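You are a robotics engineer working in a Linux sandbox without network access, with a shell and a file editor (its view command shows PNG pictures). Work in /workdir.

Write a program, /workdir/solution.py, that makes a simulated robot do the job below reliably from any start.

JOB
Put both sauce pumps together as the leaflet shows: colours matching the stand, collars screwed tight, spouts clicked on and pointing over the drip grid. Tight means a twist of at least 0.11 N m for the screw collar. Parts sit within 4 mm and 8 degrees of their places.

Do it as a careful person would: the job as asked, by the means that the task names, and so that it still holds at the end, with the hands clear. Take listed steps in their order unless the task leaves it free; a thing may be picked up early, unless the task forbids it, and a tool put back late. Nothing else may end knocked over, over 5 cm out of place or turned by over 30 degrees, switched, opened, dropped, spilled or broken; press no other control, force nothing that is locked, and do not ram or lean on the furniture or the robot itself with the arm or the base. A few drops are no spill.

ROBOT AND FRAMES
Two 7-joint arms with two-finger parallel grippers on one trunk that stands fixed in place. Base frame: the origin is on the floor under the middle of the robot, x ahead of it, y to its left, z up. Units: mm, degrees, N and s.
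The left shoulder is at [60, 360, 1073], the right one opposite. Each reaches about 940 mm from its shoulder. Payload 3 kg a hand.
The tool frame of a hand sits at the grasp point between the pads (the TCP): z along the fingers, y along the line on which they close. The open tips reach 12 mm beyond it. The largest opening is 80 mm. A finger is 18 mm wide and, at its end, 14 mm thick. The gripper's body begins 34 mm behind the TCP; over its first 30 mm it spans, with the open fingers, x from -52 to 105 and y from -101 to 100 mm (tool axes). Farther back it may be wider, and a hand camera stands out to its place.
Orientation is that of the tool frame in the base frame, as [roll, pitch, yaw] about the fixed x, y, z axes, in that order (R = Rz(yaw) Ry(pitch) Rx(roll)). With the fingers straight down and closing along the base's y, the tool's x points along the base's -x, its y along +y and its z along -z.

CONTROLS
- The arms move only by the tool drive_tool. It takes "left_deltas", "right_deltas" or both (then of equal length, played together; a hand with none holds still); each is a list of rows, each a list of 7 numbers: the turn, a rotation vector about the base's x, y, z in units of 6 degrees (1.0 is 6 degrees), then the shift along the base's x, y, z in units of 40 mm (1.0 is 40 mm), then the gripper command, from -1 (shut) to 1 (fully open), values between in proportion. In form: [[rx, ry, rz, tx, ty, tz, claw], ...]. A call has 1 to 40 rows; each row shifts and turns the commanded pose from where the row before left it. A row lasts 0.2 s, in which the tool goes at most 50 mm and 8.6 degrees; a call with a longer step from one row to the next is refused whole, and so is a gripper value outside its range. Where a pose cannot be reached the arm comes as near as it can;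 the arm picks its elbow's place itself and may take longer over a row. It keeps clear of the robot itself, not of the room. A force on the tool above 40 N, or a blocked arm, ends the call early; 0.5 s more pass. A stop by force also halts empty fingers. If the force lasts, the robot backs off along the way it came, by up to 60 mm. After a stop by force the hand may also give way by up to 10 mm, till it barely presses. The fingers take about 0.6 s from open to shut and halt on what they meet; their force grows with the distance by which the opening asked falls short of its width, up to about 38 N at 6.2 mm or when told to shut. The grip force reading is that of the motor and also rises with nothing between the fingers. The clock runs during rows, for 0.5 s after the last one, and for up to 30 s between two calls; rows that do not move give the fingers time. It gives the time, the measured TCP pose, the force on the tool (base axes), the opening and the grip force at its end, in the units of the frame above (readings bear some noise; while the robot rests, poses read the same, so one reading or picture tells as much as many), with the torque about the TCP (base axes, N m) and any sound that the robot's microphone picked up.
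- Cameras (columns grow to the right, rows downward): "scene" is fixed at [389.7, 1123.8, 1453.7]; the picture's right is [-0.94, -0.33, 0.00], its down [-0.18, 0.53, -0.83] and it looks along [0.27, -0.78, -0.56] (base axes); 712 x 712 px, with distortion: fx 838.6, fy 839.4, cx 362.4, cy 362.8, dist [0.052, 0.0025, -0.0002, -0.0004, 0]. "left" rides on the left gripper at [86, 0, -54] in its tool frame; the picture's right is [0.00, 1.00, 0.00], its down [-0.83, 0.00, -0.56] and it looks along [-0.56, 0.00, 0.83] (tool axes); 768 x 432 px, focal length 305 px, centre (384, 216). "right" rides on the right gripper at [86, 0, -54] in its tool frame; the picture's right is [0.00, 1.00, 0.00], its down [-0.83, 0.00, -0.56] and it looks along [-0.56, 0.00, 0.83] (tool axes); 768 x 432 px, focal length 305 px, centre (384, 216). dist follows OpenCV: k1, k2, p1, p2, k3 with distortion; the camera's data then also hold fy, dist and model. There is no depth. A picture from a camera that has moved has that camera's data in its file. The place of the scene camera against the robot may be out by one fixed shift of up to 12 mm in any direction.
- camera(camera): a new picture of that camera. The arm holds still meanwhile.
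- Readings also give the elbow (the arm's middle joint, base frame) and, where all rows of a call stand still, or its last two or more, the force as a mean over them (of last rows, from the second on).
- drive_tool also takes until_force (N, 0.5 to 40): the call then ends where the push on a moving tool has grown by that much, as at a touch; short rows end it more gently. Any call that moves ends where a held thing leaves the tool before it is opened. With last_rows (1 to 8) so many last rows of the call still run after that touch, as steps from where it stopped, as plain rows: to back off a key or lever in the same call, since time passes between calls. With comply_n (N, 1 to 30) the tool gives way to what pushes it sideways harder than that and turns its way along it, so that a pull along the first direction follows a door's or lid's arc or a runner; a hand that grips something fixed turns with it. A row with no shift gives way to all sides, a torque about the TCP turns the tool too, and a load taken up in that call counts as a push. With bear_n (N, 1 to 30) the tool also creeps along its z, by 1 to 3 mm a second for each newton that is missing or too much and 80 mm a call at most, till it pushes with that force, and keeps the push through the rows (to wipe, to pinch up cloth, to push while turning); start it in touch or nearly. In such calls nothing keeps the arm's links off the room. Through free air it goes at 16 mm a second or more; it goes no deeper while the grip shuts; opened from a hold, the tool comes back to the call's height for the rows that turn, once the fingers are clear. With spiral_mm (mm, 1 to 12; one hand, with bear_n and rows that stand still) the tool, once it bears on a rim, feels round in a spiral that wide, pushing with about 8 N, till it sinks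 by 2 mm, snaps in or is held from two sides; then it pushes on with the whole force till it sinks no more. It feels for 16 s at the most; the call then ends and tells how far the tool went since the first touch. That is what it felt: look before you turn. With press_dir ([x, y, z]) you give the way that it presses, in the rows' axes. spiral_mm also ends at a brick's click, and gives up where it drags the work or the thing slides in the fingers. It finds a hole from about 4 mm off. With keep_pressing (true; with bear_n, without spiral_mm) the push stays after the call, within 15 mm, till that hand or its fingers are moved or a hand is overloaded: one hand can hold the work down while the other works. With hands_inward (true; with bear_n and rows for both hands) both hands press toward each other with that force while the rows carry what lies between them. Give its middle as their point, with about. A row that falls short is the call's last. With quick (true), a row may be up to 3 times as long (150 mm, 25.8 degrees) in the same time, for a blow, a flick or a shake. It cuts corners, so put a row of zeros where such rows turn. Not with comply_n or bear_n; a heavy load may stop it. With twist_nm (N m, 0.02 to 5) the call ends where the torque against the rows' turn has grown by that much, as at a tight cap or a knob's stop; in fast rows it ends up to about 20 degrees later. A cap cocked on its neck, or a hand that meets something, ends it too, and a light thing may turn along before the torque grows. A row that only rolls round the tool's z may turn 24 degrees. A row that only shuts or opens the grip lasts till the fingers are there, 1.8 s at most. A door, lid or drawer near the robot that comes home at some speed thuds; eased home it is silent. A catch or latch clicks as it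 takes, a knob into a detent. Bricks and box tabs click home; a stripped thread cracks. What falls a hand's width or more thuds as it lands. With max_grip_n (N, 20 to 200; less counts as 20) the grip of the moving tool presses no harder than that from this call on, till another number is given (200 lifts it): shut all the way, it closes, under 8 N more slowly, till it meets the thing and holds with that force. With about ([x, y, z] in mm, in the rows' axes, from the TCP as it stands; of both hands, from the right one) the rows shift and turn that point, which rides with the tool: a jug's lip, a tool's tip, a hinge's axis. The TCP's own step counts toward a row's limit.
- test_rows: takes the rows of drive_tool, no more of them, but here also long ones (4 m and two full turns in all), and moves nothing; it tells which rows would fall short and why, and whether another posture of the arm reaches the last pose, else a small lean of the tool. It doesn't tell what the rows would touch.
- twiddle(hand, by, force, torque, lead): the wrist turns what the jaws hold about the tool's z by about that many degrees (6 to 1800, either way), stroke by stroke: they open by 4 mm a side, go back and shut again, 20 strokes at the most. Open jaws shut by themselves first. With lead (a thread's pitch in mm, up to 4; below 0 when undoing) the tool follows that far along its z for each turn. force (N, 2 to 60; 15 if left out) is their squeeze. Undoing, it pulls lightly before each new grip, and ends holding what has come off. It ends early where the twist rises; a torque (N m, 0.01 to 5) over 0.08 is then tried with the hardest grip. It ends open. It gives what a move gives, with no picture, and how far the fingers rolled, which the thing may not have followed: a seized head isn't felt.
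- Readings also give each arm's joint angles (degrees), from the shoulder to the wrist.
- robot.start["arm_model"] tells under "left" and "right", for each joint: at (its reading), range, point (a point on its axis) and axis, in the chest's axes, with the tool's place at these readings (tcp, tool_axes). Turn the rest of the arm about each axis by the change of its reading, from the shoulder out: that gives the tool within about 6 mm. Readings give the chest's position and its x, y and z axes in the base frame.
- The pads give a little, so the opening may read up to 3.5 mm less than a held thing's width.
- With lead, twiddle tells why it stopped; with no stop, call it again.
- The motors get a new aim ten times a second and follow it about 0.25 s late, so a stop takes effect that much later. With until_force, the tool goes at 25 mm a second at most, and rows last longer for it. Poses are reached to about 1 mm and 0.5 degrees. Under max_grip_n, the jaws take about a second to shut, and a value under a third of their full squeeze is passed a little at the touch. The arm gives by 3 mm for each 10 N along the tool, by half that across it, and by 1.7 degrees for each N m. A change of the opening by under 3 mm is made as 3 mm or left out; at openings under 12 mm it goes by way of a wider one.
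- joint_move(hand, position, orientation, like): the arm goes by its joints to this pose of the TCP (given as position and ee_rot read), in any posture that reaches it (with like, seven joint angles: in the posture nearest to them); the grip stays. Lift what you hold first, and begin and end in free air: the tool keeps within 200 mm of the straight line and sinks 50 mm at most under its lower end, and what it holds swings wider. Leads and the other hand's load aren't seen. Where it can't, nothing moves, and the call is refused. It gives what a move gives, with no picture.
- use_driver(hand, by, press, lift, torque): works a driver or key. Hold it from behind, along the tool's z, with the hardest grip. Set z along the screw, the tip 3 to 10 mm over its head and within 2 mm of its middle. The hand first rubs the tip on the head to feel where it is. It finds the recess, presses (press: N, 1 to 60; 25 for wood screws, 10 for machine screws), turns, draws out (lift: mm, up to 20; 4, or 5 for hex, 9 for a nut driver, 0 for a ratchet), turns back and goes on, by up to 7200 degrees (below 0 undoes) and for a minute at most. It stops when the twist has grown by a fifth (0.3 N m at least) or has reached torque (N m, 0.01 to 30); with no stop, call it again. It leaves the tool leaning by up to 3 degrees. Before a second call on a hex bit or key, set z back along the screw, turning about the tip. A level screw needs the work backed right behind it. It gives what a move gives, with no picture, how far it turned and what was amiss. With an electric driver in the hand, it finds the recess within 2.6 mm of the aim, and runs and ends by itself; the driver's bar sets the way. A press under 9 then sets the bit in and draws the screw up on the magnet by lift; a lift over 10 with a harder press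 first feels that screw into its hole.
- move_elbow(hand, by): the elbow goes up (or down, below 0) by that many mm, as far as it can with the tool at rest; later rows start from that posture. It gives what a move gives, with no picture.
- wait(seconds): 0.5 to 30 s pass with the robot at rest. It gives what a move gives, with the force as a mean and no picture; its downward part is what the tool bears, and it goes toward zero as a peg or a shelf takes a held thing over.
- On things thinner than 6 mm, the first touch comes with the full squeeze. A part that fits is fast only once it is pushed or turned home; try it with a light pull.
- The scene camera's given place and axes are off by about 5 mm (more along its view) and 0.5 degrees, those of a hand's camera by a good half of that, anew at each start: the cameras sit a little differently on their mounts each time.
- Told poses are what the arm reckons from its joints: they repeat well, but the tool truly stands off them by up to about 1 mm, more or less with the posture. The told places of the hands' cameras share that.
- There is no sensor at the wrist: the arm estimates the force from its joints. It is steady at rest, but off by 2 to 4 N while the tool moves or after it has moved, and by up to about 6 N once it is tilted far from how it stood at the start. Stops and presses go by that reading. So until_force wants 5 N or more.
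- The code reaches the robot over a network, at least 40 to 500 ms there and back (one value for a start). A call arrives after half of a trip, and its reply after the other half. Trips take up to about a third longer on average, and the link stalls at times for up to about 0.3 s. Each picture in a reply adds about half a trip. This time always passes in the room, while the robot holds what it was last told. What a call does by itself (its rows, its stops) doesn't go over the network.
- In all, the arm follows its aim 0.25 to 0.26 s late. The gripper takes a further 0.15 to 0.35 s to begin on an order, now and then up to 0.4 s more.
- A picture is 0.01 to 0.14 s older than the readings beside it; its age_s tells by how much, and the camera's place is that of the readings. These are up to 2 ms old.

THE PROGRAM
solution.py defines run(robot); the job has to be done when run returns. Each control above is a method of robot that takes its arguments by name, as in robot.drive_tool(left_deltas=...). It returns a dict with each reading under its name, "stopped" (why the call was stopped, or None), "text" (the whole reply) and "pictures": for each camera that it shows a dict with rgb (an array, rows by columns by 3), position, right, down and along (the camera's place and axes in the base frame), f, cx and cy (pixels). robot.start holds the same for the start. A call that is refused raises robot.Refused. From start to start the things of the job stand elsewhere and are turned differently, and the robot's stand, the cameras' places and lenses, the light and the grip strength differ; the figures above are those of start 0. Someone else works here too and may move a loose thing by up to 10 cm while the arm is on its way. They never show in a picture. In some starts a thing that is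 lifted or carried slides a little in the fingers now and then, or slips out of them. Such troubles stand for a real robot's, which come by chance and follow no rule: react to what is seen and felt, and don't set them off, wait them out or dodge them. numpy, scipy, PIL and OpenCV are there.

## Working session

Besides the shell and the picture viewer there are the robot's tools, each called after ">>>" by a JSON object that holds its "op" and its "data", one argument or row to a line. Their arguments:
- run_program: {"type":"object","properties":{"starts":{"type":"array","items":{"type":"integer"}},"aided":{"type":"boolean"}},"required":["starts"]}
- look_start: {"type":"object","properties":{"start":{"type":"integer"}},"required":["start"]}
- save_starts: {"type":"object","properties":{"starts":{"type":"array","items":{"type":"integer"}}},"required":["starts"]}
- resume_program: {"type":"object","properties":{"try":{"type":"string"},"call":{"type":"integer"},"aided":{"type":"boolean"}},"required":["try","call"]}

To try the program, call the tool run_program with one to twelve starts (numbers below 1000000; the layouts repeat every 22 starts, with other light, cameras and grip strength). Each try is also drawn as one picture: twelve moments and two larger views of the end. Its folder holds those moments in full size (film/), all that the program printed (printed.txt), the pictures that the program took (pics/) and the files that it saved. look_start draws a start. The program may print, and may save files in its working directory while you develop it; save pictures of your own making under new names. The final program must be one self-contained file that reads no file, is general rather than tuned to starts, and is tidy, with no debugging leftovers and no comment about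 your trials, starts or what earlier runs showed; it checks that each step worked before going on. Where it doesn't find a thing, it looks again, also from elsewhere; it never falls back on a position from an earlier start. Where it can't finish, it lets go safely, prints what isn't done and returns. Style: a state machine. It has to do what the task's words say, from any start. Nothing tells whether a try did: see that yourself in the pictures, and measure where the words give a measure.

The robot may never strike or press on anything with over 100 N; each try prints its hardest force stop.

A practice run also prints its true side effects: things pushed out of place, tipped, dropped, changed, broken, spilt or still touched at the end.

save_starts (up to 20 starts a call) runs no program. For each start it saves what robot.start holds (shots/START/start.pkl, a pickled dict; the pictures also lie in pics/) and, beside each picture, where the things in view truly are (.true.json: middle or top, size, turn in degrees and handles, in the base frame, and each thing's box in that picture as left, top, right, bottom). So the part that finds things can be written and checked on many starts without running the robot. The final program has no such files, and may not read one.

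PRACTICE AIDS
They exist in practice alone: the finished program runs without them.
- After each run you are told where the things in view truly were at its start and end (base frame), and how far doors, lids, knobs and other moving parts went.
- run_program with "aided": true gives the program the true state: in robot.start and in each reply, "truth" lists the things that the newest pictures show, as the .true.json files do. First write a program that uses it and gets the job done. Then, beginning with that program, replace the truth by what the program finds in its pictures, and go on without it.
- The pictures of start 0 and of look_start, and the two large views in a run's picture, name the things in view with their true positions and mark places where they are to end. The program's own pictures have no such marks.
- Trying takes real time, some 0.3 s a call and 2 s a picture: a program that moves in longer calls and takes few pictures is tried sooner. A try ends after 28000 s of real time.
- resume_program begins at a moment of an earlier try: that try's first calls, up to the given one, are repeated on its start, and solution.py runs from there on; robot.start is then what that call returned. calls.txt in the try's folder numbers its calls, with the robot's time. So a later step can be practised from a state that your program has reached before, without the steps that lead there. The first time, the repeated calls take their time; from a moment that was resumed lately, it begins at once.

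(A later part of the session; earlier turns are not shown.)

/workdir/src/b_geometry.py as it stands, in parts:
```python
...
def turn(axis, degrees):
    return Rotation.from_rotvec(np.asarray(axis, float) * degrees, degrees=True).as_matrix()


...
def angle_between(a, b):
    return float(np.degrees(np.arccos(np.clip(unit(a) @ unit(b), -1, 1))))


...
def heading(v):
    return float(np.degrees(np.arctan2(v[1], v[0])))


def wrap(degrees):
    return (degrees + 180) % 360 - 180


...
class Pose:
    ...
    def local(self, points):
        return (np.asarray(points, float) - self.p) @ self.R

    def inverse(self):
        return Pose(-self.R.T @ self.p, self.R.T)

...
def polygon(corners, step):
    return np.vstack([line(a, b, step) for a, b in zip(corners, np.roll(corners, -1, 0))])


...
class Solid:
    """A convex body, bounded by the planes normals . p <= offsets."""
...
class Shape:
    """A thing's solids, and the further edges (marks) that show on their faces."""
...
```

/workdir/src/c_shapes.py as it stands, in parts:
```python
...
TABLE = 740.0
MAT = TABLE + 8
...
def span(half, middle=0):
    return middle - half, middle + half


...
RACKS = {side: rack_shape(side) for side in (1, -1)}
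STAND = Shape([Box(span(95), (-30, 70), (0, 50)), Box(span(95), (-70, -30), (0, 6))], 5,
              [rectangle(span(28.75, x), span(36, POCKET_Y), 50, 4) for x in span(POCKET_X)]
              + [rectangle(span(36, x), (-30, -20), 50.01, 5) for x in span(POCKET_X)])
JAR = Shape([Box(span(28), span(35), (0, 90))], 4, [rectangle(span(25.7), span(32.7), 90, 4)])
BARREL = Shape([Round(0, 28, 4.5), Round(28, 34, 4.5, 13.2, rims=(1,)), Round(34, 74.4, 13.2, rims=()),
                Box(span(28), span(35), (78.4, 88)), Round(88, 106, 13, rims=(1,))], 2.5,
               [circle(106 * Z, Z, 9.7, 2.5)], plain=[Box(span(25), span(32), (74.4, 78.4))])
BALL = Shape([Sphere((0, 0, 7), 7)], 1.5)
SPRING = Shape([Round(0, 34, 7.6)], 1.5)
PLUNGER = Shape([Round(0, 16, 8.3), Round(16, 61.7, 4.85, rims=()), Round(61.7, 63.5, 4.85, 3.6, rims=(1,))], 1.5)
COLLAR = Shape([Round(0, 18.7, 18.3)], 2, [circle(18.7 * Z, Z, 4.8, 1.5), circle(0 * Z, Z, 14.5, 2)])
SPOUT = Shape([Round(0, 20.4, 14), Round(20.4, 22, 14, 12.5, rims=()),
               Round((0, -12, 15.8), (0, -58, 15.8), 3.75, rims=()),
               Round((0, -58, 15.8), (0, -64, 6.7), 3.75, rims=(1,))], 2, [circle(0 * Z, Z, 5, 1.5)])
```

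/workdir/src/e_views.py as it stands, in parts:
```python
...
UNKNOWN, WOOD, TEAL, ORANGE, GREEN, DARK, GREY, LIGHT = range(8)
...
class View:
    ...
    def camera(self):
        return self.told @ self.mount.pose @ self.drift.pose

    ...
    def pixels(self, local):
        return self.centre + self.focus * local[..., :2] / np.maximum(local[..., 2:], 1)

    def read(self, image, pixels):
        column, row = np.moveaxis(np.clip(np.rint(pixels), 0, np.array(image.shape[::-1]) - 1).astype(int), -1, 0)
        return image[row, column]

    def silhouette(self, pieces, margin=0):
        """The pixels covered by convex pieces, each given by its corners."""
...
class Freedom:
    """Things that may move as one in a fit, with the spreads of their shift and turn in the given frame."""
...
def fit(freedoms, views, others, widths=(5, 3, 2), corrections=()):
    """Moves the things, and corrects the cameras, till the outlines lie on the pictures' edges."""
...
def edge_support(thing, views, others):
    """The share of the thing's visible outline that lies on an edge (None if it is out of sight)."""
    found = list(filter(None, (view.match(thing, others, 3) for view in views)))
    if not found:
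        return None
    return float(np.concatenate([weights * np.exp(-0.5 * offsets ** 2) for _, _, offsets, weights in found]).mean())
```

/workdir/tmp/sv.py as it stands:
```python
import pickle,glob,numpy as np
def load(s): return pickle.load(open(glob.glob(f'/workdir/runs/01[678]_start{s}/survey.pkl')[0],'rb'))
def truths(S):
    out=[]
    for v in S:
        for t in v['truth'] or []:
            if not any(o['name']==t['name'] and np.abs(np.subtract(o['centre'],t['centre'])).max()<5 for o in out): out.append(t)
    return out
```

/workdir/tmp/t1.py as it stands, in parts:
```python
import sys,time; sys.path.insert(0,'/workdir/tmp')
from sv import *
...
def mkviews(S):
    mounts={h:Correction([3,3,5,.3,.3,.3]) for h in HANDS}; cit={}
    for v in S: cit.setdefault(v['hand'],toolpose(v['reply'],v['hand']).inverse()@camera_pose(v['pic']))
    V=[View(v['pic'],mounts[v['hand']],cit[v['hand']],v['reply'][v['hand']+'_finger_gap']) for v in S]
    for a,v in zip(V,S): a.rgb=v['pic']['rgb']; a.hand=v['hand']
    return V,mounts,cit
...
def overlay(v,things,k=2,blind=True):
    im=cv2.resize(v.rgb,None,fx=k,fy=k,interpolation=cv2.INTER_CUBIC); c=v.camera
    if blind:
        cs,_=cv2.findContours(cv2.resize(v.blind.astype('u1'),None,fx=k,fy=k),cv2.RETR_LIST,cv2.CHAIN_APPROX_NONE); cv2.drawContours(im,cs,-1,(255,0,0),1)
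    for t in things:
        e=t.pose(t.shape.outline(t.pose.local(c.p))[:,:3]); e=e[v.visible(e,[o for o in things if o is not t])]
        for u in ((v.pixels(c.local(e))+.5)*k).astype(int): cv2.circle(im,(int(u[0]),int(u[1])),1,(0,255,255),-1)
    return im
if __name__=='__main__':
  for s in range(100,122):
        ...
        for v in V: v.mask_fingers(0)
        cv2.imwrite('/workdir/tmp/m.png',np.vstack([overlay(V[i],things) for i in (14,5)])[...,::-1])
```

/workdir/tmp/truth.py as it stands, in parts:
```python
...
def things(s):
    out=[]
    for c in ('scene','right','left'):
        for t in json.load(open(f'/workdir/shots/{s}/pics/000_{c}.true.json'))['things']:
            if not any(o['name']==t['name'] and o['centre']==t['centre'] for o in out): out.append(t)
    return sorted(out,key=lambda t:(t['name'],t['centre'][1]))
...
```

```bash
cd /workdir
python - <<'E'
import re
p='/workdir/src/c_shapes.py'
s=open(p).read()
s=s.replace('''JAR = Shape(''','''LEAFLET = Shape([Solid([X, -X, -Z, (0, 265, 96), (0, -265, 96)],
                       [(x, y, z) for x in span(210) for y, z in ((-96, 0), (96, 0), (0, 265))])], 10,
                [polygon([(-210, -96, 0), (210, -96, 0), (210, 0, 265), (-210, 0, 265)], 10)])
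JAR = Shape(''')
open(p,'w').write(s)
E
cat > src/f_finding.py <<'E'


# --------------------------------------------------------------------------
# Finding things by their colours
# --------------------------------------------------------------------------

RANDOM = np.random.default_rng(0)


def paint(wood=-1.0, teal=-1.0, orange=-0.7, green=-0.7, dark=-0.3, grey=-0.3, light=-0.3):
    """How much each colour speaks for a thing."""
    return np.array([0, wood, teal, orange, green, dark, grey, light], np.float32)


CHROME = paint(wood=-0.6, teal=-0.6, dark=1, grey=1, light=1)
STEEL = paint(dark=0.6, grey=1, light=0.6)
WHITE = paint(grey=0.4, light=1, dark=-0.6)
BLACK = paint(dark=1, grey=0.3)
YELLOW = paint(orange=1, grey=0, light=0, dark=0)


def scatter(shape, depths, count, where=None):
    """Random points between two distances from the shape's surface (negative: inside)."""
    low, high = shape.corners.min(0) - depths[1] - 1, shape.corners.max(0) + depths[1] + 1
    points = RANDOM.uniform(low, high, (300 * count, 3))
    distance = shape.distance(points)
    points = points[(distance > depths[0]) & (distance < depths[1]) & (points[:, 2] > 0)]
    return (points[where(*points.T)] if where else points)[:count]


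class Look:
    """Probe points in and around a shape, each with a vote for every colour seen there."""

    def __init__(self, shape, patches, rim, count=60):
        self.shape = shape
        self.votes = np.max([colours for colours, _, _ in patches if colours is not CHROME] or [CHROME], 0)
        groups = [(scatter(shape, (-rim, -rim / 4), count, where), colours, weight)
                  for colours, weight, where in patches]
        groups.append((scatter(shape, (rim / 2, 2 * rim), count), -np.maximum(self.votes, 0), 0.6))
        self.probes = np.vstack([points for points, _, _ in groups]).astype(np.float32) - shape.middle
        self.table = np.vstack([np.tile(colours, (len(points), 1)) for points, colours, _ in groups])
        self.weights = np.concatenate([np.full(len(points), weight / len(points)) for points, _, weight in groups])

    def likeness(self, middles, rotations, pictures):
        """How well each pose agrees with the pictures, given as pairs of a view and its open colours."""
        points = (self.probes @ rotations.transpose(0, 2, 1) + middles[:, None]).astype(np.float32)
        total, count = np.zeros(points.shape[:2]), np.full(points.shape[:2], 0.5)
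        for view, colours in pictures:
            seen = view.read(colours, view.project(points))
            total += self.table[np.arange(len(self.table)), seen]
            count += seen != UNKNOWN
        return (total / count) @ self.weights


class Thing:
    def __init__(self, look, pose):
        self.look, self.shape, self.pose = look, look.shape, pose

    @property
    def middle(self):
        return self.pose(self.shape.middle)

    def pieces(self):
        return [self.pose(solid.corners) for solid in self.shape.solids]


class Relief:
    """The height of what lies on the table, as a map seen from above."""
    CORNER, SIZE, CELL = np.array([300, -900]), (550, 1000), 2

    def __init__(self, things, under=None):
        self.heights = np.full(self.SIZE, TABLE, np.float32) if under is None else under.heights.copy()
        for thing in things:
            for solid in thing.shape.solids:
                self.add(thing.pose, solid)

    def cells(self, points):
        return np.clip(np.rint((points[..., :2] - self.CORNER) / self.CELL), 0, np.array(self.SIZE) - 1).astype(int)

    def add(self, pose, solid):
        cells = self.cells(pose(solid.corners))
        window = tuple(slice(low, high + 1) for low, high in zip(cells.min(0), cells.max(0)))
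        normals = solid.normals @ pose.R.T
        places = np.moveaxis(np.mgrid[window], 0, -1) * self.CELL + self.CORNER - pose.p[:2]
        rise = np.where(np.abs(normals[:, 2]) < 1e-4, 1e-4, normals[:, 2])
        levels = pose.p[2] + (solid.offsets - places @ normals[:, :2].T) / rise
        top, bottom = levels[..., rise > 0].min(-1), levels[..., rise < 0].max(-1)
        np.maximum(self.heights[window], np.where(top > bottom, top, 0), out=self.heights[window], casting="unsafe")

    def widened(self, margin):
        wide = Relief([], self)
        size = 2 * round(margin / self.CELL) + 1
        wide.heights = cv2.dilate(self.heights, cv2.getStructuringElement(cv2.MORPH_ELLIPSE, (size, size)))
        return wide

    def clearance(self, points):
        """How far each set of points lies above the relief at the least."""
        cells = self.cells(points)
        return (points[..., 2] - self.heights[cells[..., 0], cells[..., 1]]).min(-1)


def plan_view(pictures, votes, level, corner, size, cell):
    """The mean vote of the colours seen through each cell of a level plane."""
    total, count = np.zeros(size), np.full(size, 0.7)
    grid = np.array([(0, cell, corner[0]), (cell, 0, corner[1]), (0, 0, level), (0, 0, 1)], float)
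    rows, columns = np.ogrid[:size[0], :size[1]]
    for view, colours in pictures:
        mapping = view.projection() @ grid
        seen = cv2.warpPerspective(colours, mapping, size[::-1], flags=cv2.INTER_NEAREST | cv2.WARP_INVERSE_MAP)
        seen[mapping[2, 0] * columns + mapping[2, 1] * rows + mapping[2, 2] < 20] = UNKNOWN
        total += votes[seen]
        count += seen != UNKNOWN
    return total / count


def likely_places(look, pictures, levels, low, high, count):
    """The places within the bounds where the most of the thing's colour gathers."""
    cell = 2 if look.shape.radius < 50 else 4
    size = tuple(int(n) for n in (high - low) / cell)
    blur = 0.35 * np.ptp(look.shape.corners, axis=0).min() / cell
    votes = np.max([ndimage.gaussian_filter(plan_view(pictures, look.votes, level, low, size, cell), blur)
                    for level in levels], 0)
    peaks = np.argwhere((votes == ndimage.maximum_filter(votes, int(30 / cell))) & (votes > -0.25))
    return low + cell * peaks[np.argsort(-votes[tuple(peaks.T)])[:count]]


def climb(rate, settle, middles, rotations, shift, spread, climbers=10, rounds=12):
    """Improves the best of many poses by random steps of shrinking size."""
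    middles = settle(middles, rotations)
    merits = rate(middles, rotations)
    best = np.argsort(-merits)[:climbers]
    middles, rotations, merits = middles[best], rotations[best], merits[best]
    for size in np.geomspace(1, 0.15, rounds):
        steps = size * RANDOM.normal(size=(6, 16 * climbers)).T * (RANDOM.random((16 * climbers, 6)) < 0.6)
        turned = Rotation.from_rotvec(steps[:, 3:] * spread, degrees=True).as_matrix() @ np.tile(rotations, (16, 1, 1))
        moved = settle(np.tile(middles, (16, 1)) + steps[:, :3] * shift, turned)
        tried = rate(moved, turned)
        best = tried.reshape(16, -1).argmax(0) * climbers + np.arange(climbers)
        better = tried[best] > merits
        middles[better], rotations[better], merits[better] = (v[best][better] for v in (moved, turned, tried))
    order = np.argsort(-merits)
    return middles[order], rotations[order], merits[order]


def resting_rotations(count, loose):
    """Random rotations: upright ones and, for a loose thing, also lying and tumbled ones."""
    angles = RANDOM.uniform(-180, 180, (count, 3))
    tilts = [np.zeros(count), RANDOM.normal(0, 15, count), RANDOM.normal(82, 10, count), angles[:, 1]]
    angles[:, 1] = np.choose(RANDOM.choice(4, count, p=(0.15, 0.2, 0.45, 0.2)) * loose, tilts)
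    return Rotation.from_euler("zyz", angles, degrees=True).as_matrix()


def poses_near(look, place, pictures, ground, loose):
    """The distinct poses, resting on the ground near the place, that agree best with the colours."""
    shape = look.shape
    corners = shape.corners - shape.middle

    def settle(middles, rotations):
        return middles - np.outer(ground.clearance(corners @ rotations.transpose(0, 2, 1) + middles[:, None]), Z)

    count = 800
    starts = np.append(place, 0) + RANDOM.normal(0, 0.3 * shape.radius, (count, 3))
    found = climb(lambda middles, rotations: look.likeness(middles, rotations, pictures), settle, starts,
                  resting_rotations(count, loose), 0.12 * shape.radius + 1, np.array([9 * loose, 9 * loose, 14]))
    poses = []
    for middle, rotation, merit in zip(*found):
        pose = Pose(middle - rotation @ shape.middle, rotation)
        if merit > found[2][0] - 0.2 and all(mismatch(shape, pose, other) > 4 for other in poses):
            poses.append(pose)
    return poses[:4]


def mismatch(shape, pose, other):
    """How far a shape at one pose stands out of itself at another."""
    return shape.distance(other.local(pose(shape.corners))).max()
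E
python - <<'E'
p='/workdir/src/e_views.py'
s=open(p).read()
s=s.replace('''    def read(self, image, pixels):
        column, row = np.moveaxis(np.clip(np.rint(pixels), 0, np.array(image.shape[::-1]) - 1).astype(int), -1, 0)
        return image[row, column]
''','''    def projection(self):
        lens = np.array([(self.focus, 0, self.centre[0]), (0, self.focus, self.centre[1]), (0, 0, 1)])
        back = self.camera.inverse()
        return lens @ np.column_stack([back.R, back.p])

    def project(self, points):
        matrix = self.projection().astype(np.float32)
        scaled = points @ matrix[:, :3].T + matrix[:, 3]
        return scaled[..., :2] / np.maximum(scaled[..., 2:], 1e-3)

    @staticmethod
    def read(image, pixels):
        column, row = (np.clip(pixels[..., i] + 0.5, 0, image.shape[1 - i] - 1).astype(np.int32) for i in (0, 1))
        return image[row, column]
''')
open(p,'w').write(s)
E
cat > tmp/t2.py <<'E'
import os; os.environ['OMP_NUM_THREADS']='1'; os.environ['OPENBLAS_NUM_THREADS']='1'
import sys,time; sys.path.insert(0,'/workdir/tmp')
exec(open('/workdir/tmp/t1.py').read().split("if __name__")[0])
exec(open('/workdir/src/f_finding.py').read())
cv2.setNumThreads(1)
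RACKL={s:Look(RACKS[s],[(paint(teal=1,dark=0,grey=0,light=0,orange=0,green=0),1,None)],8,100) for s in (1,-1)}
STANDL=Look(STAND,[(STEEL,0.8,lambda x,y,z:(z>44)&(y>-18)|(y<-32)),(YELLOW,0.2,lambda x,y,z:(z>47)&(y<-21)&(x<-12)&(x>-80))],4,80)
LEAFL=Look(LEAFLET,[(WHITE,1,None)],12,150)
L=dict(ojar=Look(JAR,[(YELLOW,1,None)],4),sjar=Look(JAR,[(BLACK,1,None)],4),barrel=Look(BARREL,[(WHITE,.7,lambda x,y,z:z>70),(WHITE,.3,lambda x,y,z:z<70)],3,50),
 ospout=Look(SPOUT,[(YELLOW,.6,lambda x,y,z:y>-14),(YELLOW,.4,lambda x,y,z:y<-18)],2.5,40),sspout=Look(SPOUT,[(BLACK,.6,lambda x,y,z:y>-14),(BLACK,.4,lambda x,y,z:y<-18)],2.5,40),
 collar=Look(COLLAR,[(STEEL,1,None)],3),plunger=Look(PLUNGER,[(paint(green=1,dark=0),.7,lambda x,y,z:z<16),(CHROME,.3,lambda x,y,z:z>18)],2.5,40),
 spring=Look(SPRING,[(CHROME,1,None)],2.5),ball=Look(BALL,[(CHROME,1,None)],2.5,40))
NAMES=dict(ojar='sesame oil jar',sjar='soy sauce jar',barrel='pump barrel',ospout='sesame oil spout',sspout='soy sauce spout',collar='screw collar',plunger='pump plunger',spring='pump spring',ball='valve ball')
def opened(V,things,table=None):
    out=[]
    for v in V:
        m=v.blind|v.silhouette([p for t in things for p in t.pieces()],3)
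        if table is not None: m|=~v.silhouette([table],-3)
        out.append((v,np.where(m,0,v.colours).astype(np.uint8)))
    return out
def near(P,place,n=10):
    p=np.append(place[:2],770); c=[(np.linalg.norm(v.camera.p-p)+1000*v.read(v.blind,v.project(p)),i) for i,(v,_) in enumerate(P)]
    return [P[i] for d,i in sorted(c)[:n] if d<900]
LOW,HIGH=np.array([400,-700]),np.array([1400,1100])
def run(s):
    S=load(s); T=truths(S); V,mounts,cit=mkviews(S); t0=time.time()
    P=opened(V,[])
    top=plan_view(P,paint(wood=1,teal=1,dark=-1,grey=-1,light=-1),TABLE,LOW,(250,450),4)>0.5
    lab,n=ndimage.label(ndimage.binary_opening(top,iterations=2)); big=np.argwhere(lab==1+np.bincount(lab.ravel())[1:].argmax())
    hull=cv2.convexHull(big.astype(np.int32))[:,0]*4+LOW; table=np.c_[hull,np.full(len(hull),TABLE)]
    print(s,'table',hull.min(0),hull.max(0))
    teal=ndimage.gaussian_filter(plan_view(P,RACKL[1].votes,MAT,LOW,(250,450),4),2)>0
    lab,n=ndimage.label(teal); things=[]
    for k in 1+np.argsort(-np.bincount(lab.ravel())[1:])[:2]:
        (cx,cy),(w,h),a=cv2.minAreaRect(np.argwhere(lab==k).astype(np.float32)); a+=90*(w<h)
        c=[Thing(RACKL[side],Pose(np.append(LOW+4*np.array([cx,cy]),TABLE),turn(Z,a+b))) for side in (1,-1) for b in (0,180)]
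        for t in c: fit([Freedom([t],[10,10,.01,.001,.001,3])],V,[t],(12,8,5,3))
        e=[edge_support(t,V,[t]) for t in c]; things.append(c[np.argmax(e)]); print('  rack',4*w,4*h,np.round(e,2),things[-1].pose.p)
    ground=Relief([]); P=opened(V,things,table)
    def find(look,P,levels,ground,loose,nseed):
        out=[]
        for place in likely_places(look,P,levels,LOW,HIGH,nseed):
            Pn=near(P,place); Vn=[v for v,_ in Pn]
            c=[Thing(look,p) for p in poses_near(look,place,Pn,ground,loose)]
            for t in c:
                fit([Freedom([t],[5,5,3,8,8,8] if loose else [10,10,.01,.001,.001,5])],Vn,things+[t],(5,3,2,2) if loose else (10,6,4,3))
                t.e=edge_support(t,Vn,things+[t]) or 0; t.l=look.likeness(t.middle[None],t.pose.R[None],Pn)[0]
            out.append(max(c,key=lambda t:t.e+t.l))
        return sorted(out,key=lambda t:-t.e-t.l)
    c=find(STANDL,opened(V,[],table),[788],ground,0,3); things.append(c[0]); print('  stand',[(t.middle.round(),round(t.e,2),round(t.l,2)) for t in c])
    fit([Freedom([t],[5,5,.01,.001,.001,2]) for t in things],V,things,(8,5,3,2),list(mounts.values())+[v.drift for v in V])
    ground=Relief(things)
    c=find(LEAFL,opened(V,things[2:]),[800],Relief([]),0,1); things.append(c[0]); print('  leaf',c[0].middle,heading(c[0].pose.R[:,0]),c[0].e,c[0].l,[(t['centre'],t['yaw']) for t in T if 'leaf' in t['name']],round(time.time()-t0,1))
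    for name,look in L.items():
        n=1 if name[1:] in('jar','spout') else 2
        P=opened(V,things[2:],table)
        lv={'ojar':[790],'sjar':[790],'barrel':[770,825]}.get(name,[748,756])
        c=find(look,P,lv,ground,1,n+2); acc=[]
        msg=''
        for t in c:
            if any(np.linalg.norm(t.middle-o.middle)<look.shape.radius*.7 for o in acc): continue
            tr=min((x for x in T if x['name']==NAMES[name]),key=lambda x:np.linalg.norm(x['centre']-t.middle))
            d=t.middle-tr['centre']; dt=angle_between(t.pose.axis,Z)-tr['tilt']
            if name=='spring': dt=min(dt,180-angle_between(t.pose.axis,Z)-tr['tilt'],key=abs)
            if name=='ball': dt=0
            if len(acc)<n: acc.append(t); msg+=f" {'OK' if np.linalg.norm(d)<2.5 and abs(dt)<4 else 'BAD!'} {d.round(1)} {dt:.0f}/{tr['tilt']} e{t.e:.2f} l{t.l:.2f} |"
            else: msg+=f" ({t.middle.round()} e{t.e:.2f} l{t.l:.2f})"; break
        things+=acc; print('  ',name,msg)
    print('  time',time.time()-t0)
    return V,things
if __name__=='__main__':
    for s in map(int,sys.argv[1:]): V,things=run(s)
    cv2.imwrite('/workdir/tmp/m.png',np.vstack([overlay(V[i],things,blind=False) for i in (5,13)])[...,::-1])
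E
python tmp/t2.py 104
```

```text
104 table [ 552 -436] [1356  860]
  rack 298.5655822753906 368.0805969238281 [0.24 0.29 0.25 0.46] [761.46 514.07 740.  ]
  rack 300.0 328.0 [0.33 0.53 0.34 0.4 ] [757.3  -96.23 740.  ]
  stand [(array([751., 222., 765.]), 0.57, np.float64(0.4)), (array([1069.,   89.,  765.]), 0.3, np.float64(0.2)), (array([942., 626., 765.]), 0.13, np.float64(-0.52))]
  leaf [1141.15  200.16  872.5 ] -95.10781737413089 0.6645833977634487 0.32918536878797955 [] 3.4
   ojar  BAD! [11.1 -2.7 -0.1] -6/10 e0.44 l0.41 | ([1197. -608.  800.] e0.00 l0.00)
   sjar  OK [ 0.6 -1.4  0.9] 1/0 e0.79 l0.53 | ([1111.  291.  784.] e0.55 l0.00)
   barrel  OK [0.8 0.9 0.9] 0/73 e0.90 l0.39 | BAD! [-2.3 -2.1  6.8] -8/81 e0.42 l0.40 | ([1120.  309.  782.] e0.75 l0.00)
   ospout  OK [ 0.6  0.8 -0. ] 0/22 e0.89 l0.67 | ([917. 623. 788.] e0.39 l0.08)
   sspout  BAD! [188.5 141.   -7.6] 3/0 e0.38 l0.21 | ([587. -76. 785.] e0.39 l0.17)
   collar  OK [-0.6 -0.5  0.6] 0/0 e0.86 l0.58 | OK [0.4 1.1 0.5] 1/0 e0.89 l0.55 | ([593. -68. 763.] e0.37 l0.35)
   plunger  OK [-0.8 -0.8  1.7] 0/0 e0.88 l0.58 | OK [0.4 0.6 1. ] 0/0 e0.84 l0.46 | ([1146. -658.  772.] e0.00 l0.00)
   spring  OK [-0.1  0.3  0.6] 1/0 e0.85 l0.52 | OK [-0.   1.3 -0.3] -0/90 e0.79 l0.56 | ([591. -74. 764.] e0.42 l0.55)
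   ball  OK [-0.1 -0.5  0.3] 0/0 e0.76 l0.69 | OK [0.6 1.  0.2] 0/0 e0.78 l0.62 | ([585. -75. 748.] e0.34 l0.50)
  time 12.585240125656128
```

View /workdir/tmp/m.png

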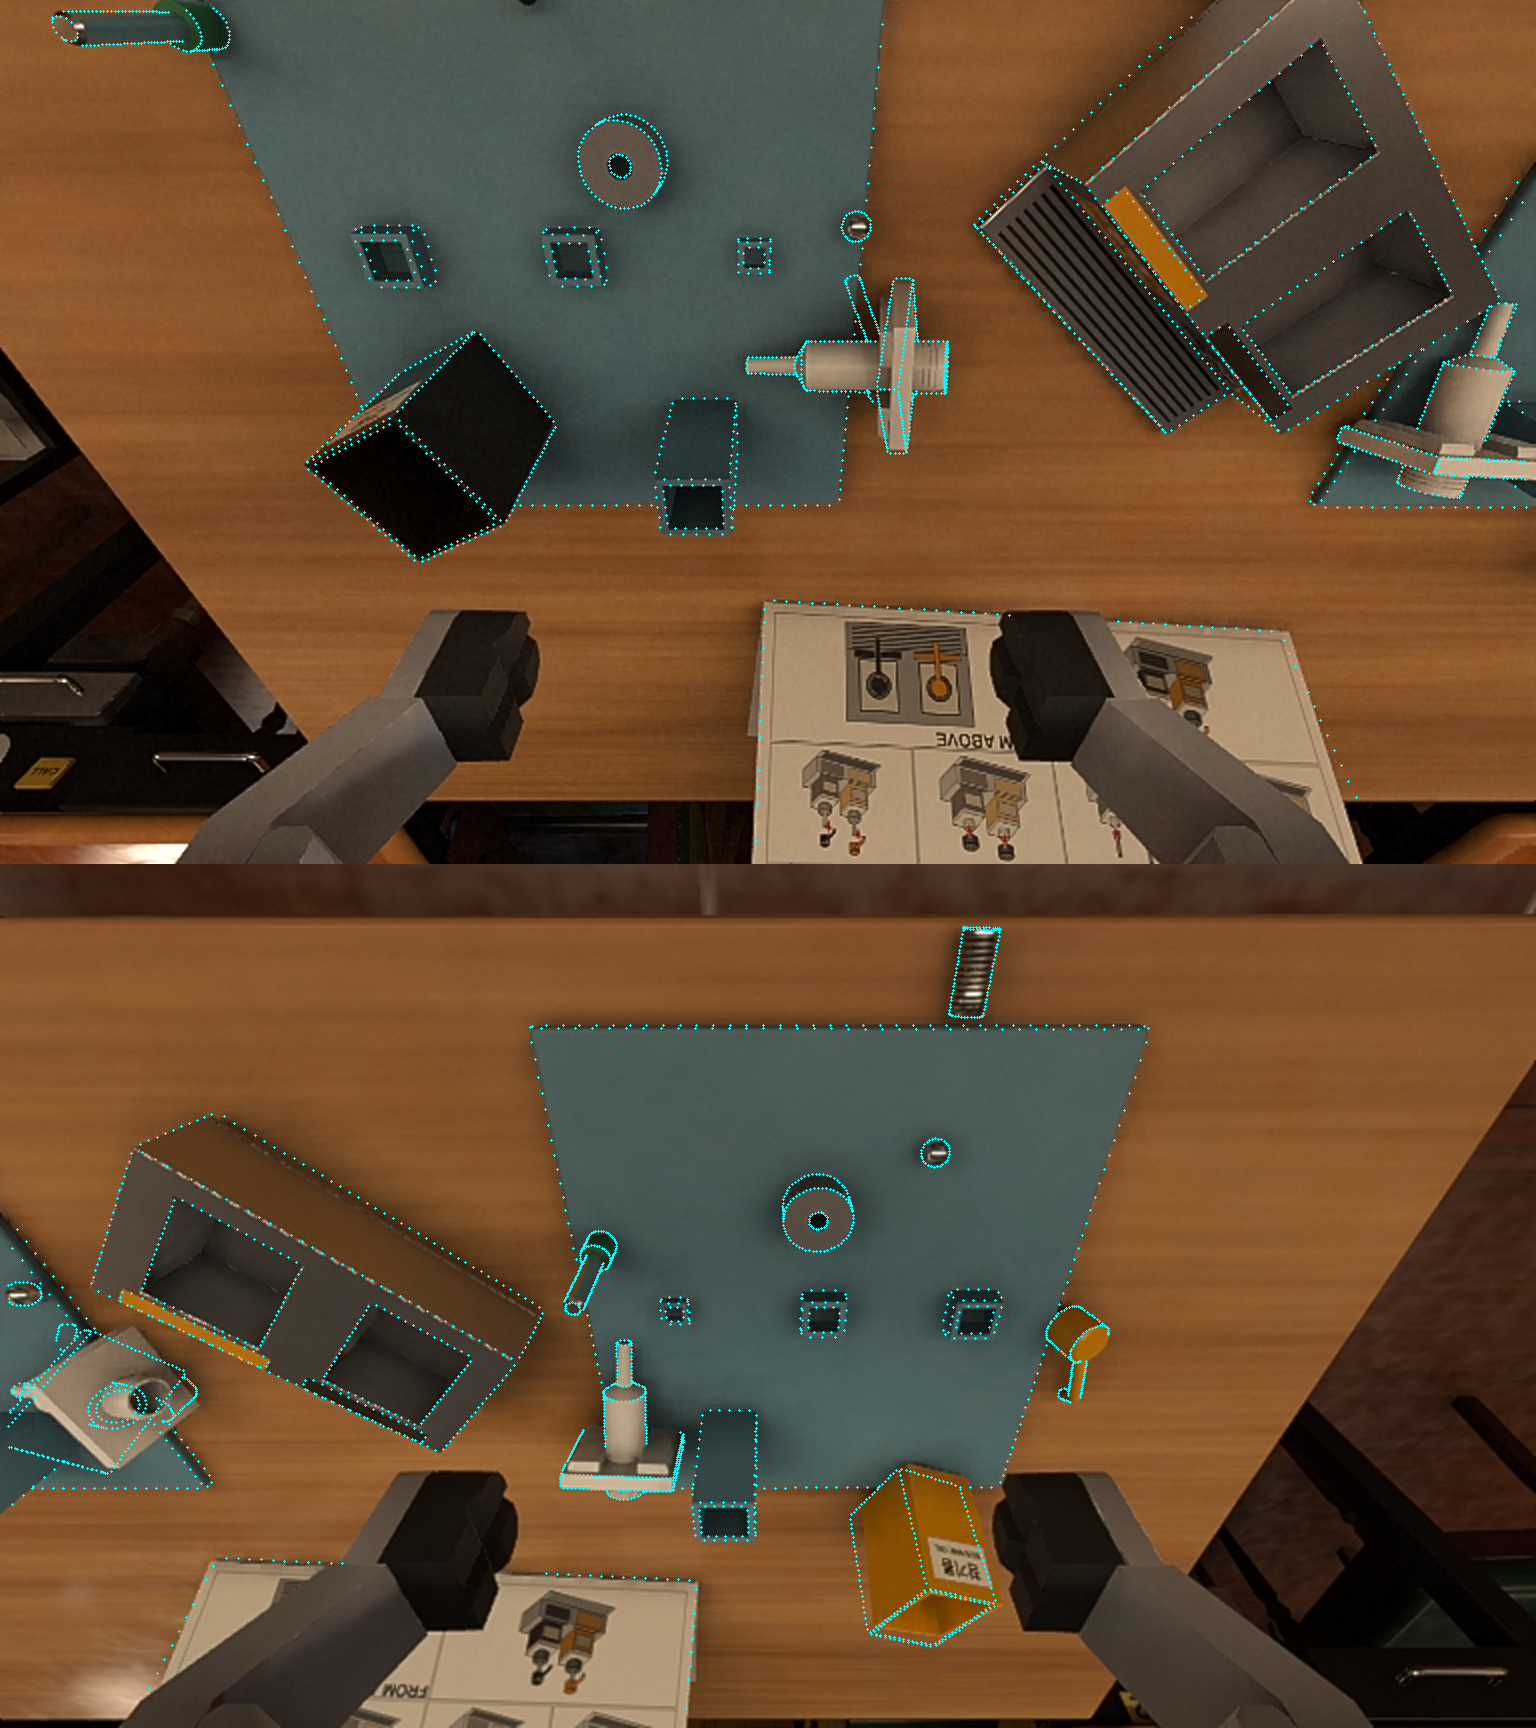

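```bash
cd /workdir && python - <<'E'
p='/workdir/src/f_finding.py'
s=open(p).read()
s=s.replace('''        self.votes = np.max([colours for colours, _, _ in patches if colours is not CHROME] or [CHROME], 0)
''','''        self.votes = patches[0][0]
''')
s=s.replace('''        self.probes = np.vstack([points for points, _, _ in groups]).astype(np.float32) - shape.middle
''','''        self.bulk = groups[0][0].mean(0)
        self.probes = np.vstack([points for points, _, _ in groups]) - self.bulk
''')
s=s.replace('''    def likeness(self, middles, rotations, pictures):
        """How well each pose agrees with the pictures, given as pairs of a view and its open colours."""
        points = (self.probes @ rotations.transpose(0, 2, 1) + middles[:, None]).astype(np.float32)''','''    def likeness(self, places, rotations, pictures):
        """How well each pose of the bulk agrees with the pictures (pairs of a view and its open colours)."""
        points = (self.probes @ rotations.transpose(0, 2, 1) + places[:, None]).astype(np.float32)''')
a=s.index('def climb('); b=s.index('def resting_rotations')
s=s[:a]+'''def climb(rate, places, rotations, shift, spread, climbers=8, rounds=18):
    """Improves the best of many poses by random steps of shrinking size."""
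    merits = rate(places, rotations)
    best = np.argsort(-merits)[:climbers]
    places, rotations, merits = places[best], rotations[best], merits[best]
    for size in np.geomspace(1, 0.2, rounds):
        steps = size * RANDOM.normal(size=(16 * climbers, 6)) * (RANDOM.random((16 * climbers, 6)) < 0.6)
        turned = Rotation.from_rotvec(steps[:, 3:] * spread, degrees=True).as_matrix() @ np.tile(rotations, (16, 1, 1))
        moved = np.tile(places, (16, 1)) + steps[:, :3] * shift
        tried = rate(moved, turned)
        best = tried.reshape(16, -1).argmax(0) * climbers + np.arange(climbers)
        better = tried[best] > merits
        places[better], rotations[better], merits[better] = (v[best][better] for v in (moved, turned, tried))
    order = np.argsort(-merits)
    return places[order], rotations[order], merits[order]


'''+s[b:]
a=s.index('def poses_near('); b=s.index('def mismatch')
s=s[:a]+'''def poses_near(look, place, pictures, ground, loose):
    """The distinct poses, resting on the ground near the place, that agree best with the colours."""
    shape = look.shape
    corners = shape.corners - look.bulk

    def height(places, rotations):
        return ground.clearance(corners @ rotations.transpose(0, 2, 1) + places[:, None])

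    def rate(places, rotations):
        return (look.likeness(places, rotations, pictures)
                - 0.01 * np.maximum(np.abs(height(places, rotations)) - 3, 0))

    rotations = resting_rotations(700, loose)
    places = np.append(place, 0) + RANDOM.normal(0, 0.2 * shape.radius, (len(rotations), 3))
    places[:, 2] -= height(places, rotations)
    found = climb(rate, places, rotations, (0.08 * shape.radius + 1) * np.array([1, 1, loose]),
                  np.array([9 * loose, 9 * loose, 14]))
    poses = []
    for place, rotation, merit in zip(*found):
        pose = Pose(place - rotation @ look.bulk, rotation)
        if merit > found[2][0] - 0.2 and all(mismatch(shape, pose, other) > 3 for other in poses):
            poses.append(pose)
    return poses[:4]


'''+s[b:]
open(p,'w').write(s)
p='/workdir/tmp/t2.py'
s=open(p).read()
s=s.replace("look.likeness(t.middle[None]","look.likeness(t.pose(look.bulk)[None]")
s=s.replace("(5,3,2,2) if loose else (10,6,4,3)","((9,6,4,3,2) if look.shape.radius>50 else (5,3,2,2)) if loose else (10,6,4,3)")
s=s.replace("'barrel':[770,825]","'barrel':[772,826]")
s=s.replace("    ground=Relief(things)\n","    ground=Relief(things); tr=[t for t in T if 'stand' in t['name']][0]; print('  stand',things[2].middle-tr['centre'],wrap(heading(things[2].pose.R[:,0])-tr['yaw']),[round(edge_support(t,V,things),2) for t in things])\n")
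open(p,'w').write(s)
E
python tmp/t2.py 104 105 > tmp/o1.txt & python tmp/t2.py 103 114 > tmp/o2.txt; wait; cat tmp/o1.txt tmp/o2.txt
```

```text
104 table [ 552 -436] [1356  860]
  rack 298.5655822753906 368.0805969238281 [0.24 0.29 0.25 0.46] [761.46 514.07 740.  ]
  rack 300.0 328.0 [0.33 0.53 0.34 0.4 ] [757.3  -96.23 740.  ]
  stand [(array([751., 222., 765.]), 0.57, np.float64(0.42)), (array([1065.,   90.,  765.]), 0.27, np.float64(0.21)), (array([1158.,  123.,  765.]), 0.29, np.float64(0.19))]
  stand [ 0.08  0.01 -0.  ] -0.4791016671611601 [0.79, 0.78, 0.82]
  leaf [1141.47  200.22  872.5 ] -94.80243965259163 0.6947190824127571 0.3288770533518111 [] 3.4
   ojar  BAD! [ 2.8  1.5 -0.5] -0/10 e0.75 l0.43 | ([1199. -565.  785.] e0.00 l0.00)
   sjar  OK [ 0.5 -1.4  0.9] 1/0 e0.79 l0.53 | ([1108.  270.  789.] e0.53 l0.00)
   barrel  OK [ 0.5 -0.7  0.2] 0/81 e0.89 l0.49 | OK [0.8 0.9 0.9] 0/73 e0.90 l0.39 | ([1114.  338.  791.] e0.55 l0.00)
   ospout  OK [ 0.6  0.8 -0. ] 0/22 e0.89 l0.67 | ([1139. -475.  776.] e0.00 l0.00)
   sspout  OK [-0.7 -0.5  0.3] 0/0 e0.91 l0.52 | ([711. -57. 779.] e0.33 l-0.01)
   collar  OK [-0.5 -0.5  0.5] 1/0 e0.87 l0.59 | OK [0.4 1.  0.6] 1/0 e0.89 l0.54 | ([582.  12. 757.] e0.48 l0.14)
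   plunger  OK [-0.8 -0.8  1.7] 0/0 e0.88 l0.58 | OK [0.4 0.6 1. ] 0/0 e0.84 l0.44 | ([1141. -663.  772.] e0.00 l0.00)
   spring  OK [-0.1  0.3  0.7] 0/0 e0.85 l0.52 | OK [ 0.1  1.3 -0.3] 0/90 e0.79 l0.54 | ([787.  54. 754.] e0.46 l0.65)
   ball  OK [-0.1 -0.5  0.4] 0/0 e0.77 l0.69 | OK [0.7 1.  0.4] 0/0 e0.77 l0.60 | ([792.  56. 748.] e0.52 l0.64)
  time 13.864893913269043
105 table [ 552 -488] [1344  808]
  rack 292.0 336.0 [0.37 0.49 0.37 0.41] [ 756.6  -143.47  740.  ]
  rack 289.72552490234375 330.9676208496094 [0.36 0.39 0.36 0.56] [753.79 451.85 739.99]
  stand [(array([744., 156., 765.]), 0.59, np.float64(0.4)), (array([1105.,    3.,  765.]), 0.26, np.float64(0.17)), (array([1206.,  224.,  765.]), 0, np.float64(0.21))]
  stand [ 0.26  0.89 -0.01] 0.14377481496046585 [0.73, 0.8, 0.79]
  leaf [1146.27  124.49  872.5 ] -76.96626929838422 0.642517081480125 0.31038433047538294 [] 3.2
   ojar  OK [0.7 1.1 0.7] -0/7 e0.73 l0.47 | ([1172.  888.  803.] e0.00 l0.00)
   sjar  OK [ 1.  -2.   0.2] 1/0 e0.67 l0.47 | ([1181.  906.  785.] e0.00 l0.00)
   barrel  OK [0.7 1.1 1. ] -0/73 e0.88 l0.40 | OK [ 0.1 -0.8  1. ] -1/3 e0.79 l0.45 | ([ 845. -190.  794.] e0.25 l0.03)
   ospout  OK [-0.3  2.   0.6] 1/0 e0.89 l0.56 | ([1095. -616.  759.] e0.00 l0.00)
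   sspout  BAD! [-51.7   2.1 -17.6] -3/21 e0.55 l0.30 | ([669. 519. 776.] e0.31 l0.01)
   collar  OK [-0.7 -0.9  0.5] 1/0 e0.83 l0.57 | BAD! [-0.7 -0.1  2.1] 46/0 e0.41 l0.52 | ([664. 317. 763.] e0.30 l0.21)
   plunger  OK [-0.7 -0.4  1. ] -1/94 e0.77 l0.77 | OK [0.4 0.8 1.1] 0/0 e0.86 l0.30 | ([1132. 1015.  756.] e0.00 l0.00)
   spring  OK [-0.8  0.8 -0.1] 0/0 e0.84 l0.53 | OK [-0.4 -0.6 -0.1] 1/0 e0.73 l0.57 | ([668. 538. 753.] e0.50 l0.25)
   ball  OK [-0.2  1.5 -0.1] 0/0 e0.74 l0.58 | OK [ 0.  -0.5 -0.5] 0/98 e0.60 l0.44 | ([663. 542. 750.] e0.59 l0.43)
  time 14.23195767402649
103 table [ 548 -440] [1360  864]
  rack 300.0 332.0 [0.31 0.39 0.33 0.48] [771.88 516.09 740.01]
  rack 290.4388732910156 334.8837585449219 [0.39 0.55 0.38 0.43] [774.6  -93.47 740.  ]
  stand [(array([712., 216., 765.]), 0.46, np.float64(0.34)), (array([712., 215., 765.]), 0.45, np.float64(0.33)), (array([1051.,  116.,  765.]), 0.23, np.float64(0.19))]
  stand [-0.16  0.97  0.01] 0.3441142841591045 [0.72, 0.76, 0.78]
  leaf [1135.56  225.    872.5 ] -83.44988074747151 0.35388792132642893 0.3389968184982411 [([1113.0, 219.0, 873.0], -96.0)] 3.8
   ojar  OK [1.7 0.7 0.3] 1/0 e0.68 l0.31 | ([1282.  324.  787.] e0.00 l0.02)
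   sjar  BAD! [ 0.5 -0.4  1.3] 179/0 e0.63 l0.44 | ([1024.  130.  796.] e0.48 l0.08)
   barrel  OK [0.1 0.8 1.3] -0/73 e0.81 l0.44 | OK [0.6 0.6 0.6] 2/73 e0.41 l0.36 | ([1007.   67.  768.] e0.28 l0.39)
   ospout  OK [-1.   0.8  0.5] -1/90 e0.71 l0.55 | ([1368.  305.  754.] e0.00 l0.08)
   sspout  OK [-0.6 -0.5 -0.1] 1/0 e0.86 l0.45 | ([ 685. -192.  761.] e0.31 l0.05)
   collar  OK [0.2 1.5 0.4] -1/19 e0.85 l0.59 | BAD! [-1.  -1.6  1.3] 4/0 e0.79 l0.55 | ([1019.   99.  760.] e0.66 l0.53)
   plunger  OK [-0.4 -0.1  1.3] 0/0 e0.85 l0.49 | OK [-0.3  1.6  1.3] 0/0 e0.80 l0.28 | ([1146.   10.  745.] e0.56 l0.12)
   spring  OK [ 0.4 -0.4  0. ] 2/0 e0.82 l0.51 | OK [0.4 1.2 0.2] 2/0 e0.74 l0.57 | ([831.   9. 766.] e0.51 l0.45)
   ball  OK [0.1 1.6 0.6] 0/0 e0.66 l0.54 | BAD! [400.8 202.6  -8.4] 0/0 e0.49 l0.51 | ([828.  13. 753.] e0.57 l0.41)
  time 14.912522792816162
114 table [ 544 -444] [1372  868]
  rack 337.1485595703125 330.92596435546875 [0.48 0.34 0.38 0.33] [ 772.47 -109.64  740.01]
  rack 335.99993896484375 307.99993896484375 [0.3  0.25 0.35 0.25] [758.58 514.8  740.  ]
  stand [(array([715., 205., 765.]), 0.46, np.float64(0.3)), (array([716., 206., 765.]), 0.43, np.float64(0.32)), (array([1109.,  113.,  765.]), 0.26, np.float64(0.19))]
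  stand [0.05 1.97 0.01] 0.47762228721708766 [0.8, 0.69, 0.71]
  leaf [1132.76  239.03  872.5 ] -82.65801838595593 0.6209674491192062 0.32646584817678853 [([1128.0, 238.0, 873.0], -84.0)] 3.8
   ojar  OK [ 0.3 -0.2  1.2] 0/0 e0.72 l0.37 | ([1306.  373.  803.] e0.00 l0.07)
   sjar  OK [ 2.1 -0.3  1. ] -1/11 e0.81 l0.50 | ([1313.  644.  798.] e0.00 l0.26)
   barrel  OK [0.5 0.7 1. ] -0/73 e0.86 l0.45 | OK [0.1 0.2 1.4] -0/75 e0.59 l0.48 | ([1056.  277.  793.] e0.30 l0.00)
   ospout  OK [-0.3 -0.4  1. ] -4/30 e0.59 l0.52 | ([1320.  349.  764.] e0.00 l0.24)
   sspout  OK [0.6 1.1 0.3] 0/3 e0.89 l0.61 | ([ 774. -129.  777.] e0.38 l0.00)
   collar  OK [0.4 0.  0.8] 1/0 e0.88 l0.51 | BAD! [-0.2 -0.3  1.3] 8/0 e0.65 l0.52 | ([631.  11. 763.] e0.34 l0.25)
   plunger  OK [-0.6 -1.1  1.5] 0/0 e0.73 l0.53 | OK [0.3 0.7 1.3] 0/0 e0.87 l0.28 | ([1118. -707.  756.] e0.00 l0.00)
   spring  OK [0.1 1.3 0.5] 1/0 e0.85 l0.50 | OK [-0.5  0.1 -0.3] -0/90 e0.72 l0.50 | ([857. 361. 753.] e0.60 l0.30)
   ball  OK [-0.8 -0.6 -0.9] 0/0 e0.69 l0.57 | BAD! [ 253.8 -244.9   -7.5] 0/0 e0.53 l0.52 | ([628. 372. 750.] e0.34 l0.40)
  time 14.411399126052856
```

```bash
cd /workdir && cat > tmp/lab.py <<'E'
exec(open('/workdir/tmp/t2.py').read().split("def run(s)")[0])
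# rectify jar faces and fit the leaflet's slope
ims=[]
for s in (110,121):
    S=load(s); T=truths(S); V,mounts,cit=mkviews(S); things=[]
    for t in T:
        P=Pose(t['centre'][:2]+[740],turn(Z,t['yaw']))
        if 'rack' in t['name']: things.append(T_(RACKS[1 if t['centre'][1]<100 else -1],P@Pose(rotation=turn(Z,90))))
        if 'stand' in t['name']: things.append(T_(STAND,P))
    fit([Freedom([t],[5,5,.01,.001,.001,2]) for t in things],V,things,(8,5,3,2),list(mounts.values())+[v.drift for v in V])
    for t in T:
        if 'jar' in t['name']:
            j=T_(JAR,Pose(t['centre'][:2]+[748],turn(Z,t['yaw']))); fit([Freedom([j],[2,2,.3,.1,.1,2])],V,things+[j],(3,2,2))
            best=[]
            for v in V:
              for sg in (1,-1):
                e=j.pose.local(v.camera.p)-(0,sg*35,50); g=np.array([[(x*-sg,sg*35,z) for x in np.arange(-30,30,.2)] for z in np.arange(92,-2,-.2)])
                px=v.project(j.pose(g))
                if v.read(v.blind,px).mean()<.05: best.append((sg*e[1]/np.linalg.norm(e)**3,cv2.remap(v.rgb,px.astype('f4'),None,cv2.INTER_CUBIC)))
            ims.append(max(best,key=lambda b:b[0])[1])
        if 'leaf' in t['name']:
            for ridge in (-10,0,10,20,30,38,45):
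                sh=Shape([Solid([X,-X,-Z,(0,265,96-ridge),(0,-265,96+ridge)],[(x,y,z) for x in span(210) for y,z in ((-96,0),(96,0),(ridge,265))])],10,[polygon([(-210,-96,0),(210,-96,0),(210,ridge,265),(-210,ridge,265)],10)])
                l=T_(sh,Pose(t['centre'][:2]+[740],turn(Z,t['yaw']))); fit([Freedom([l],[5,5,.01,.001,.001,2])],V,things+[l],(8,5,3,2)); print(s,ridge,l.middle-t['centre'],edge_support(l,V,things+[l]))
m=np.hstack(ims)
for z in range(0,91,10): cv2.putText(m,str(z),(0,int((92-z)*5)),0,.4,(0,255,0)); m[int((92-z)*5),::6]=(0,255,0)
cv2.imwrite('/workdir/tmp/m.png',m[...,::-1])
E
python tmp/lab.py
```

```text
110 -10 [ 7.31  0.18 -0.5 ] 0.6476146965198257
110 0 [ 7.28  0.54 -0.5 ] 0.6683427641554877
110 10 [ 7.28  0.5  -0.5 ] 0.6750552704542291
110 20 [ 7.27  0.55 -0.5 ] 0.68673252131418
110 30 [ 7.11  0.86 -0.5 ] 0.6819203529232849
110 38 [ 7.03  0.81 -0.5 ] 0.6657210842843446
110 45 [ 7.09  0.42 -0.5 ] 0.661633226790838
121 -10 [ 4.82  1.89 -0.5 ] 0.6247681137657857
121 0 [ 4.8   1.75 -0.5 ] 0.6413215847266411
121 10 [ 4.58  1.5  -0.5 ] 0.640682894009082
121 20 [ 4.51  1.3  -0.5 ] 0.6419354976995139
121 30 [ 4.09  1.5  -0.5 ] 0.6538712476123845
121 38 [ 3.43  1.15 -0.5 ] 0.6780923960693623
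121 45 [ 3.22  1.85 -0.5 ] 0.6772425449963757
```

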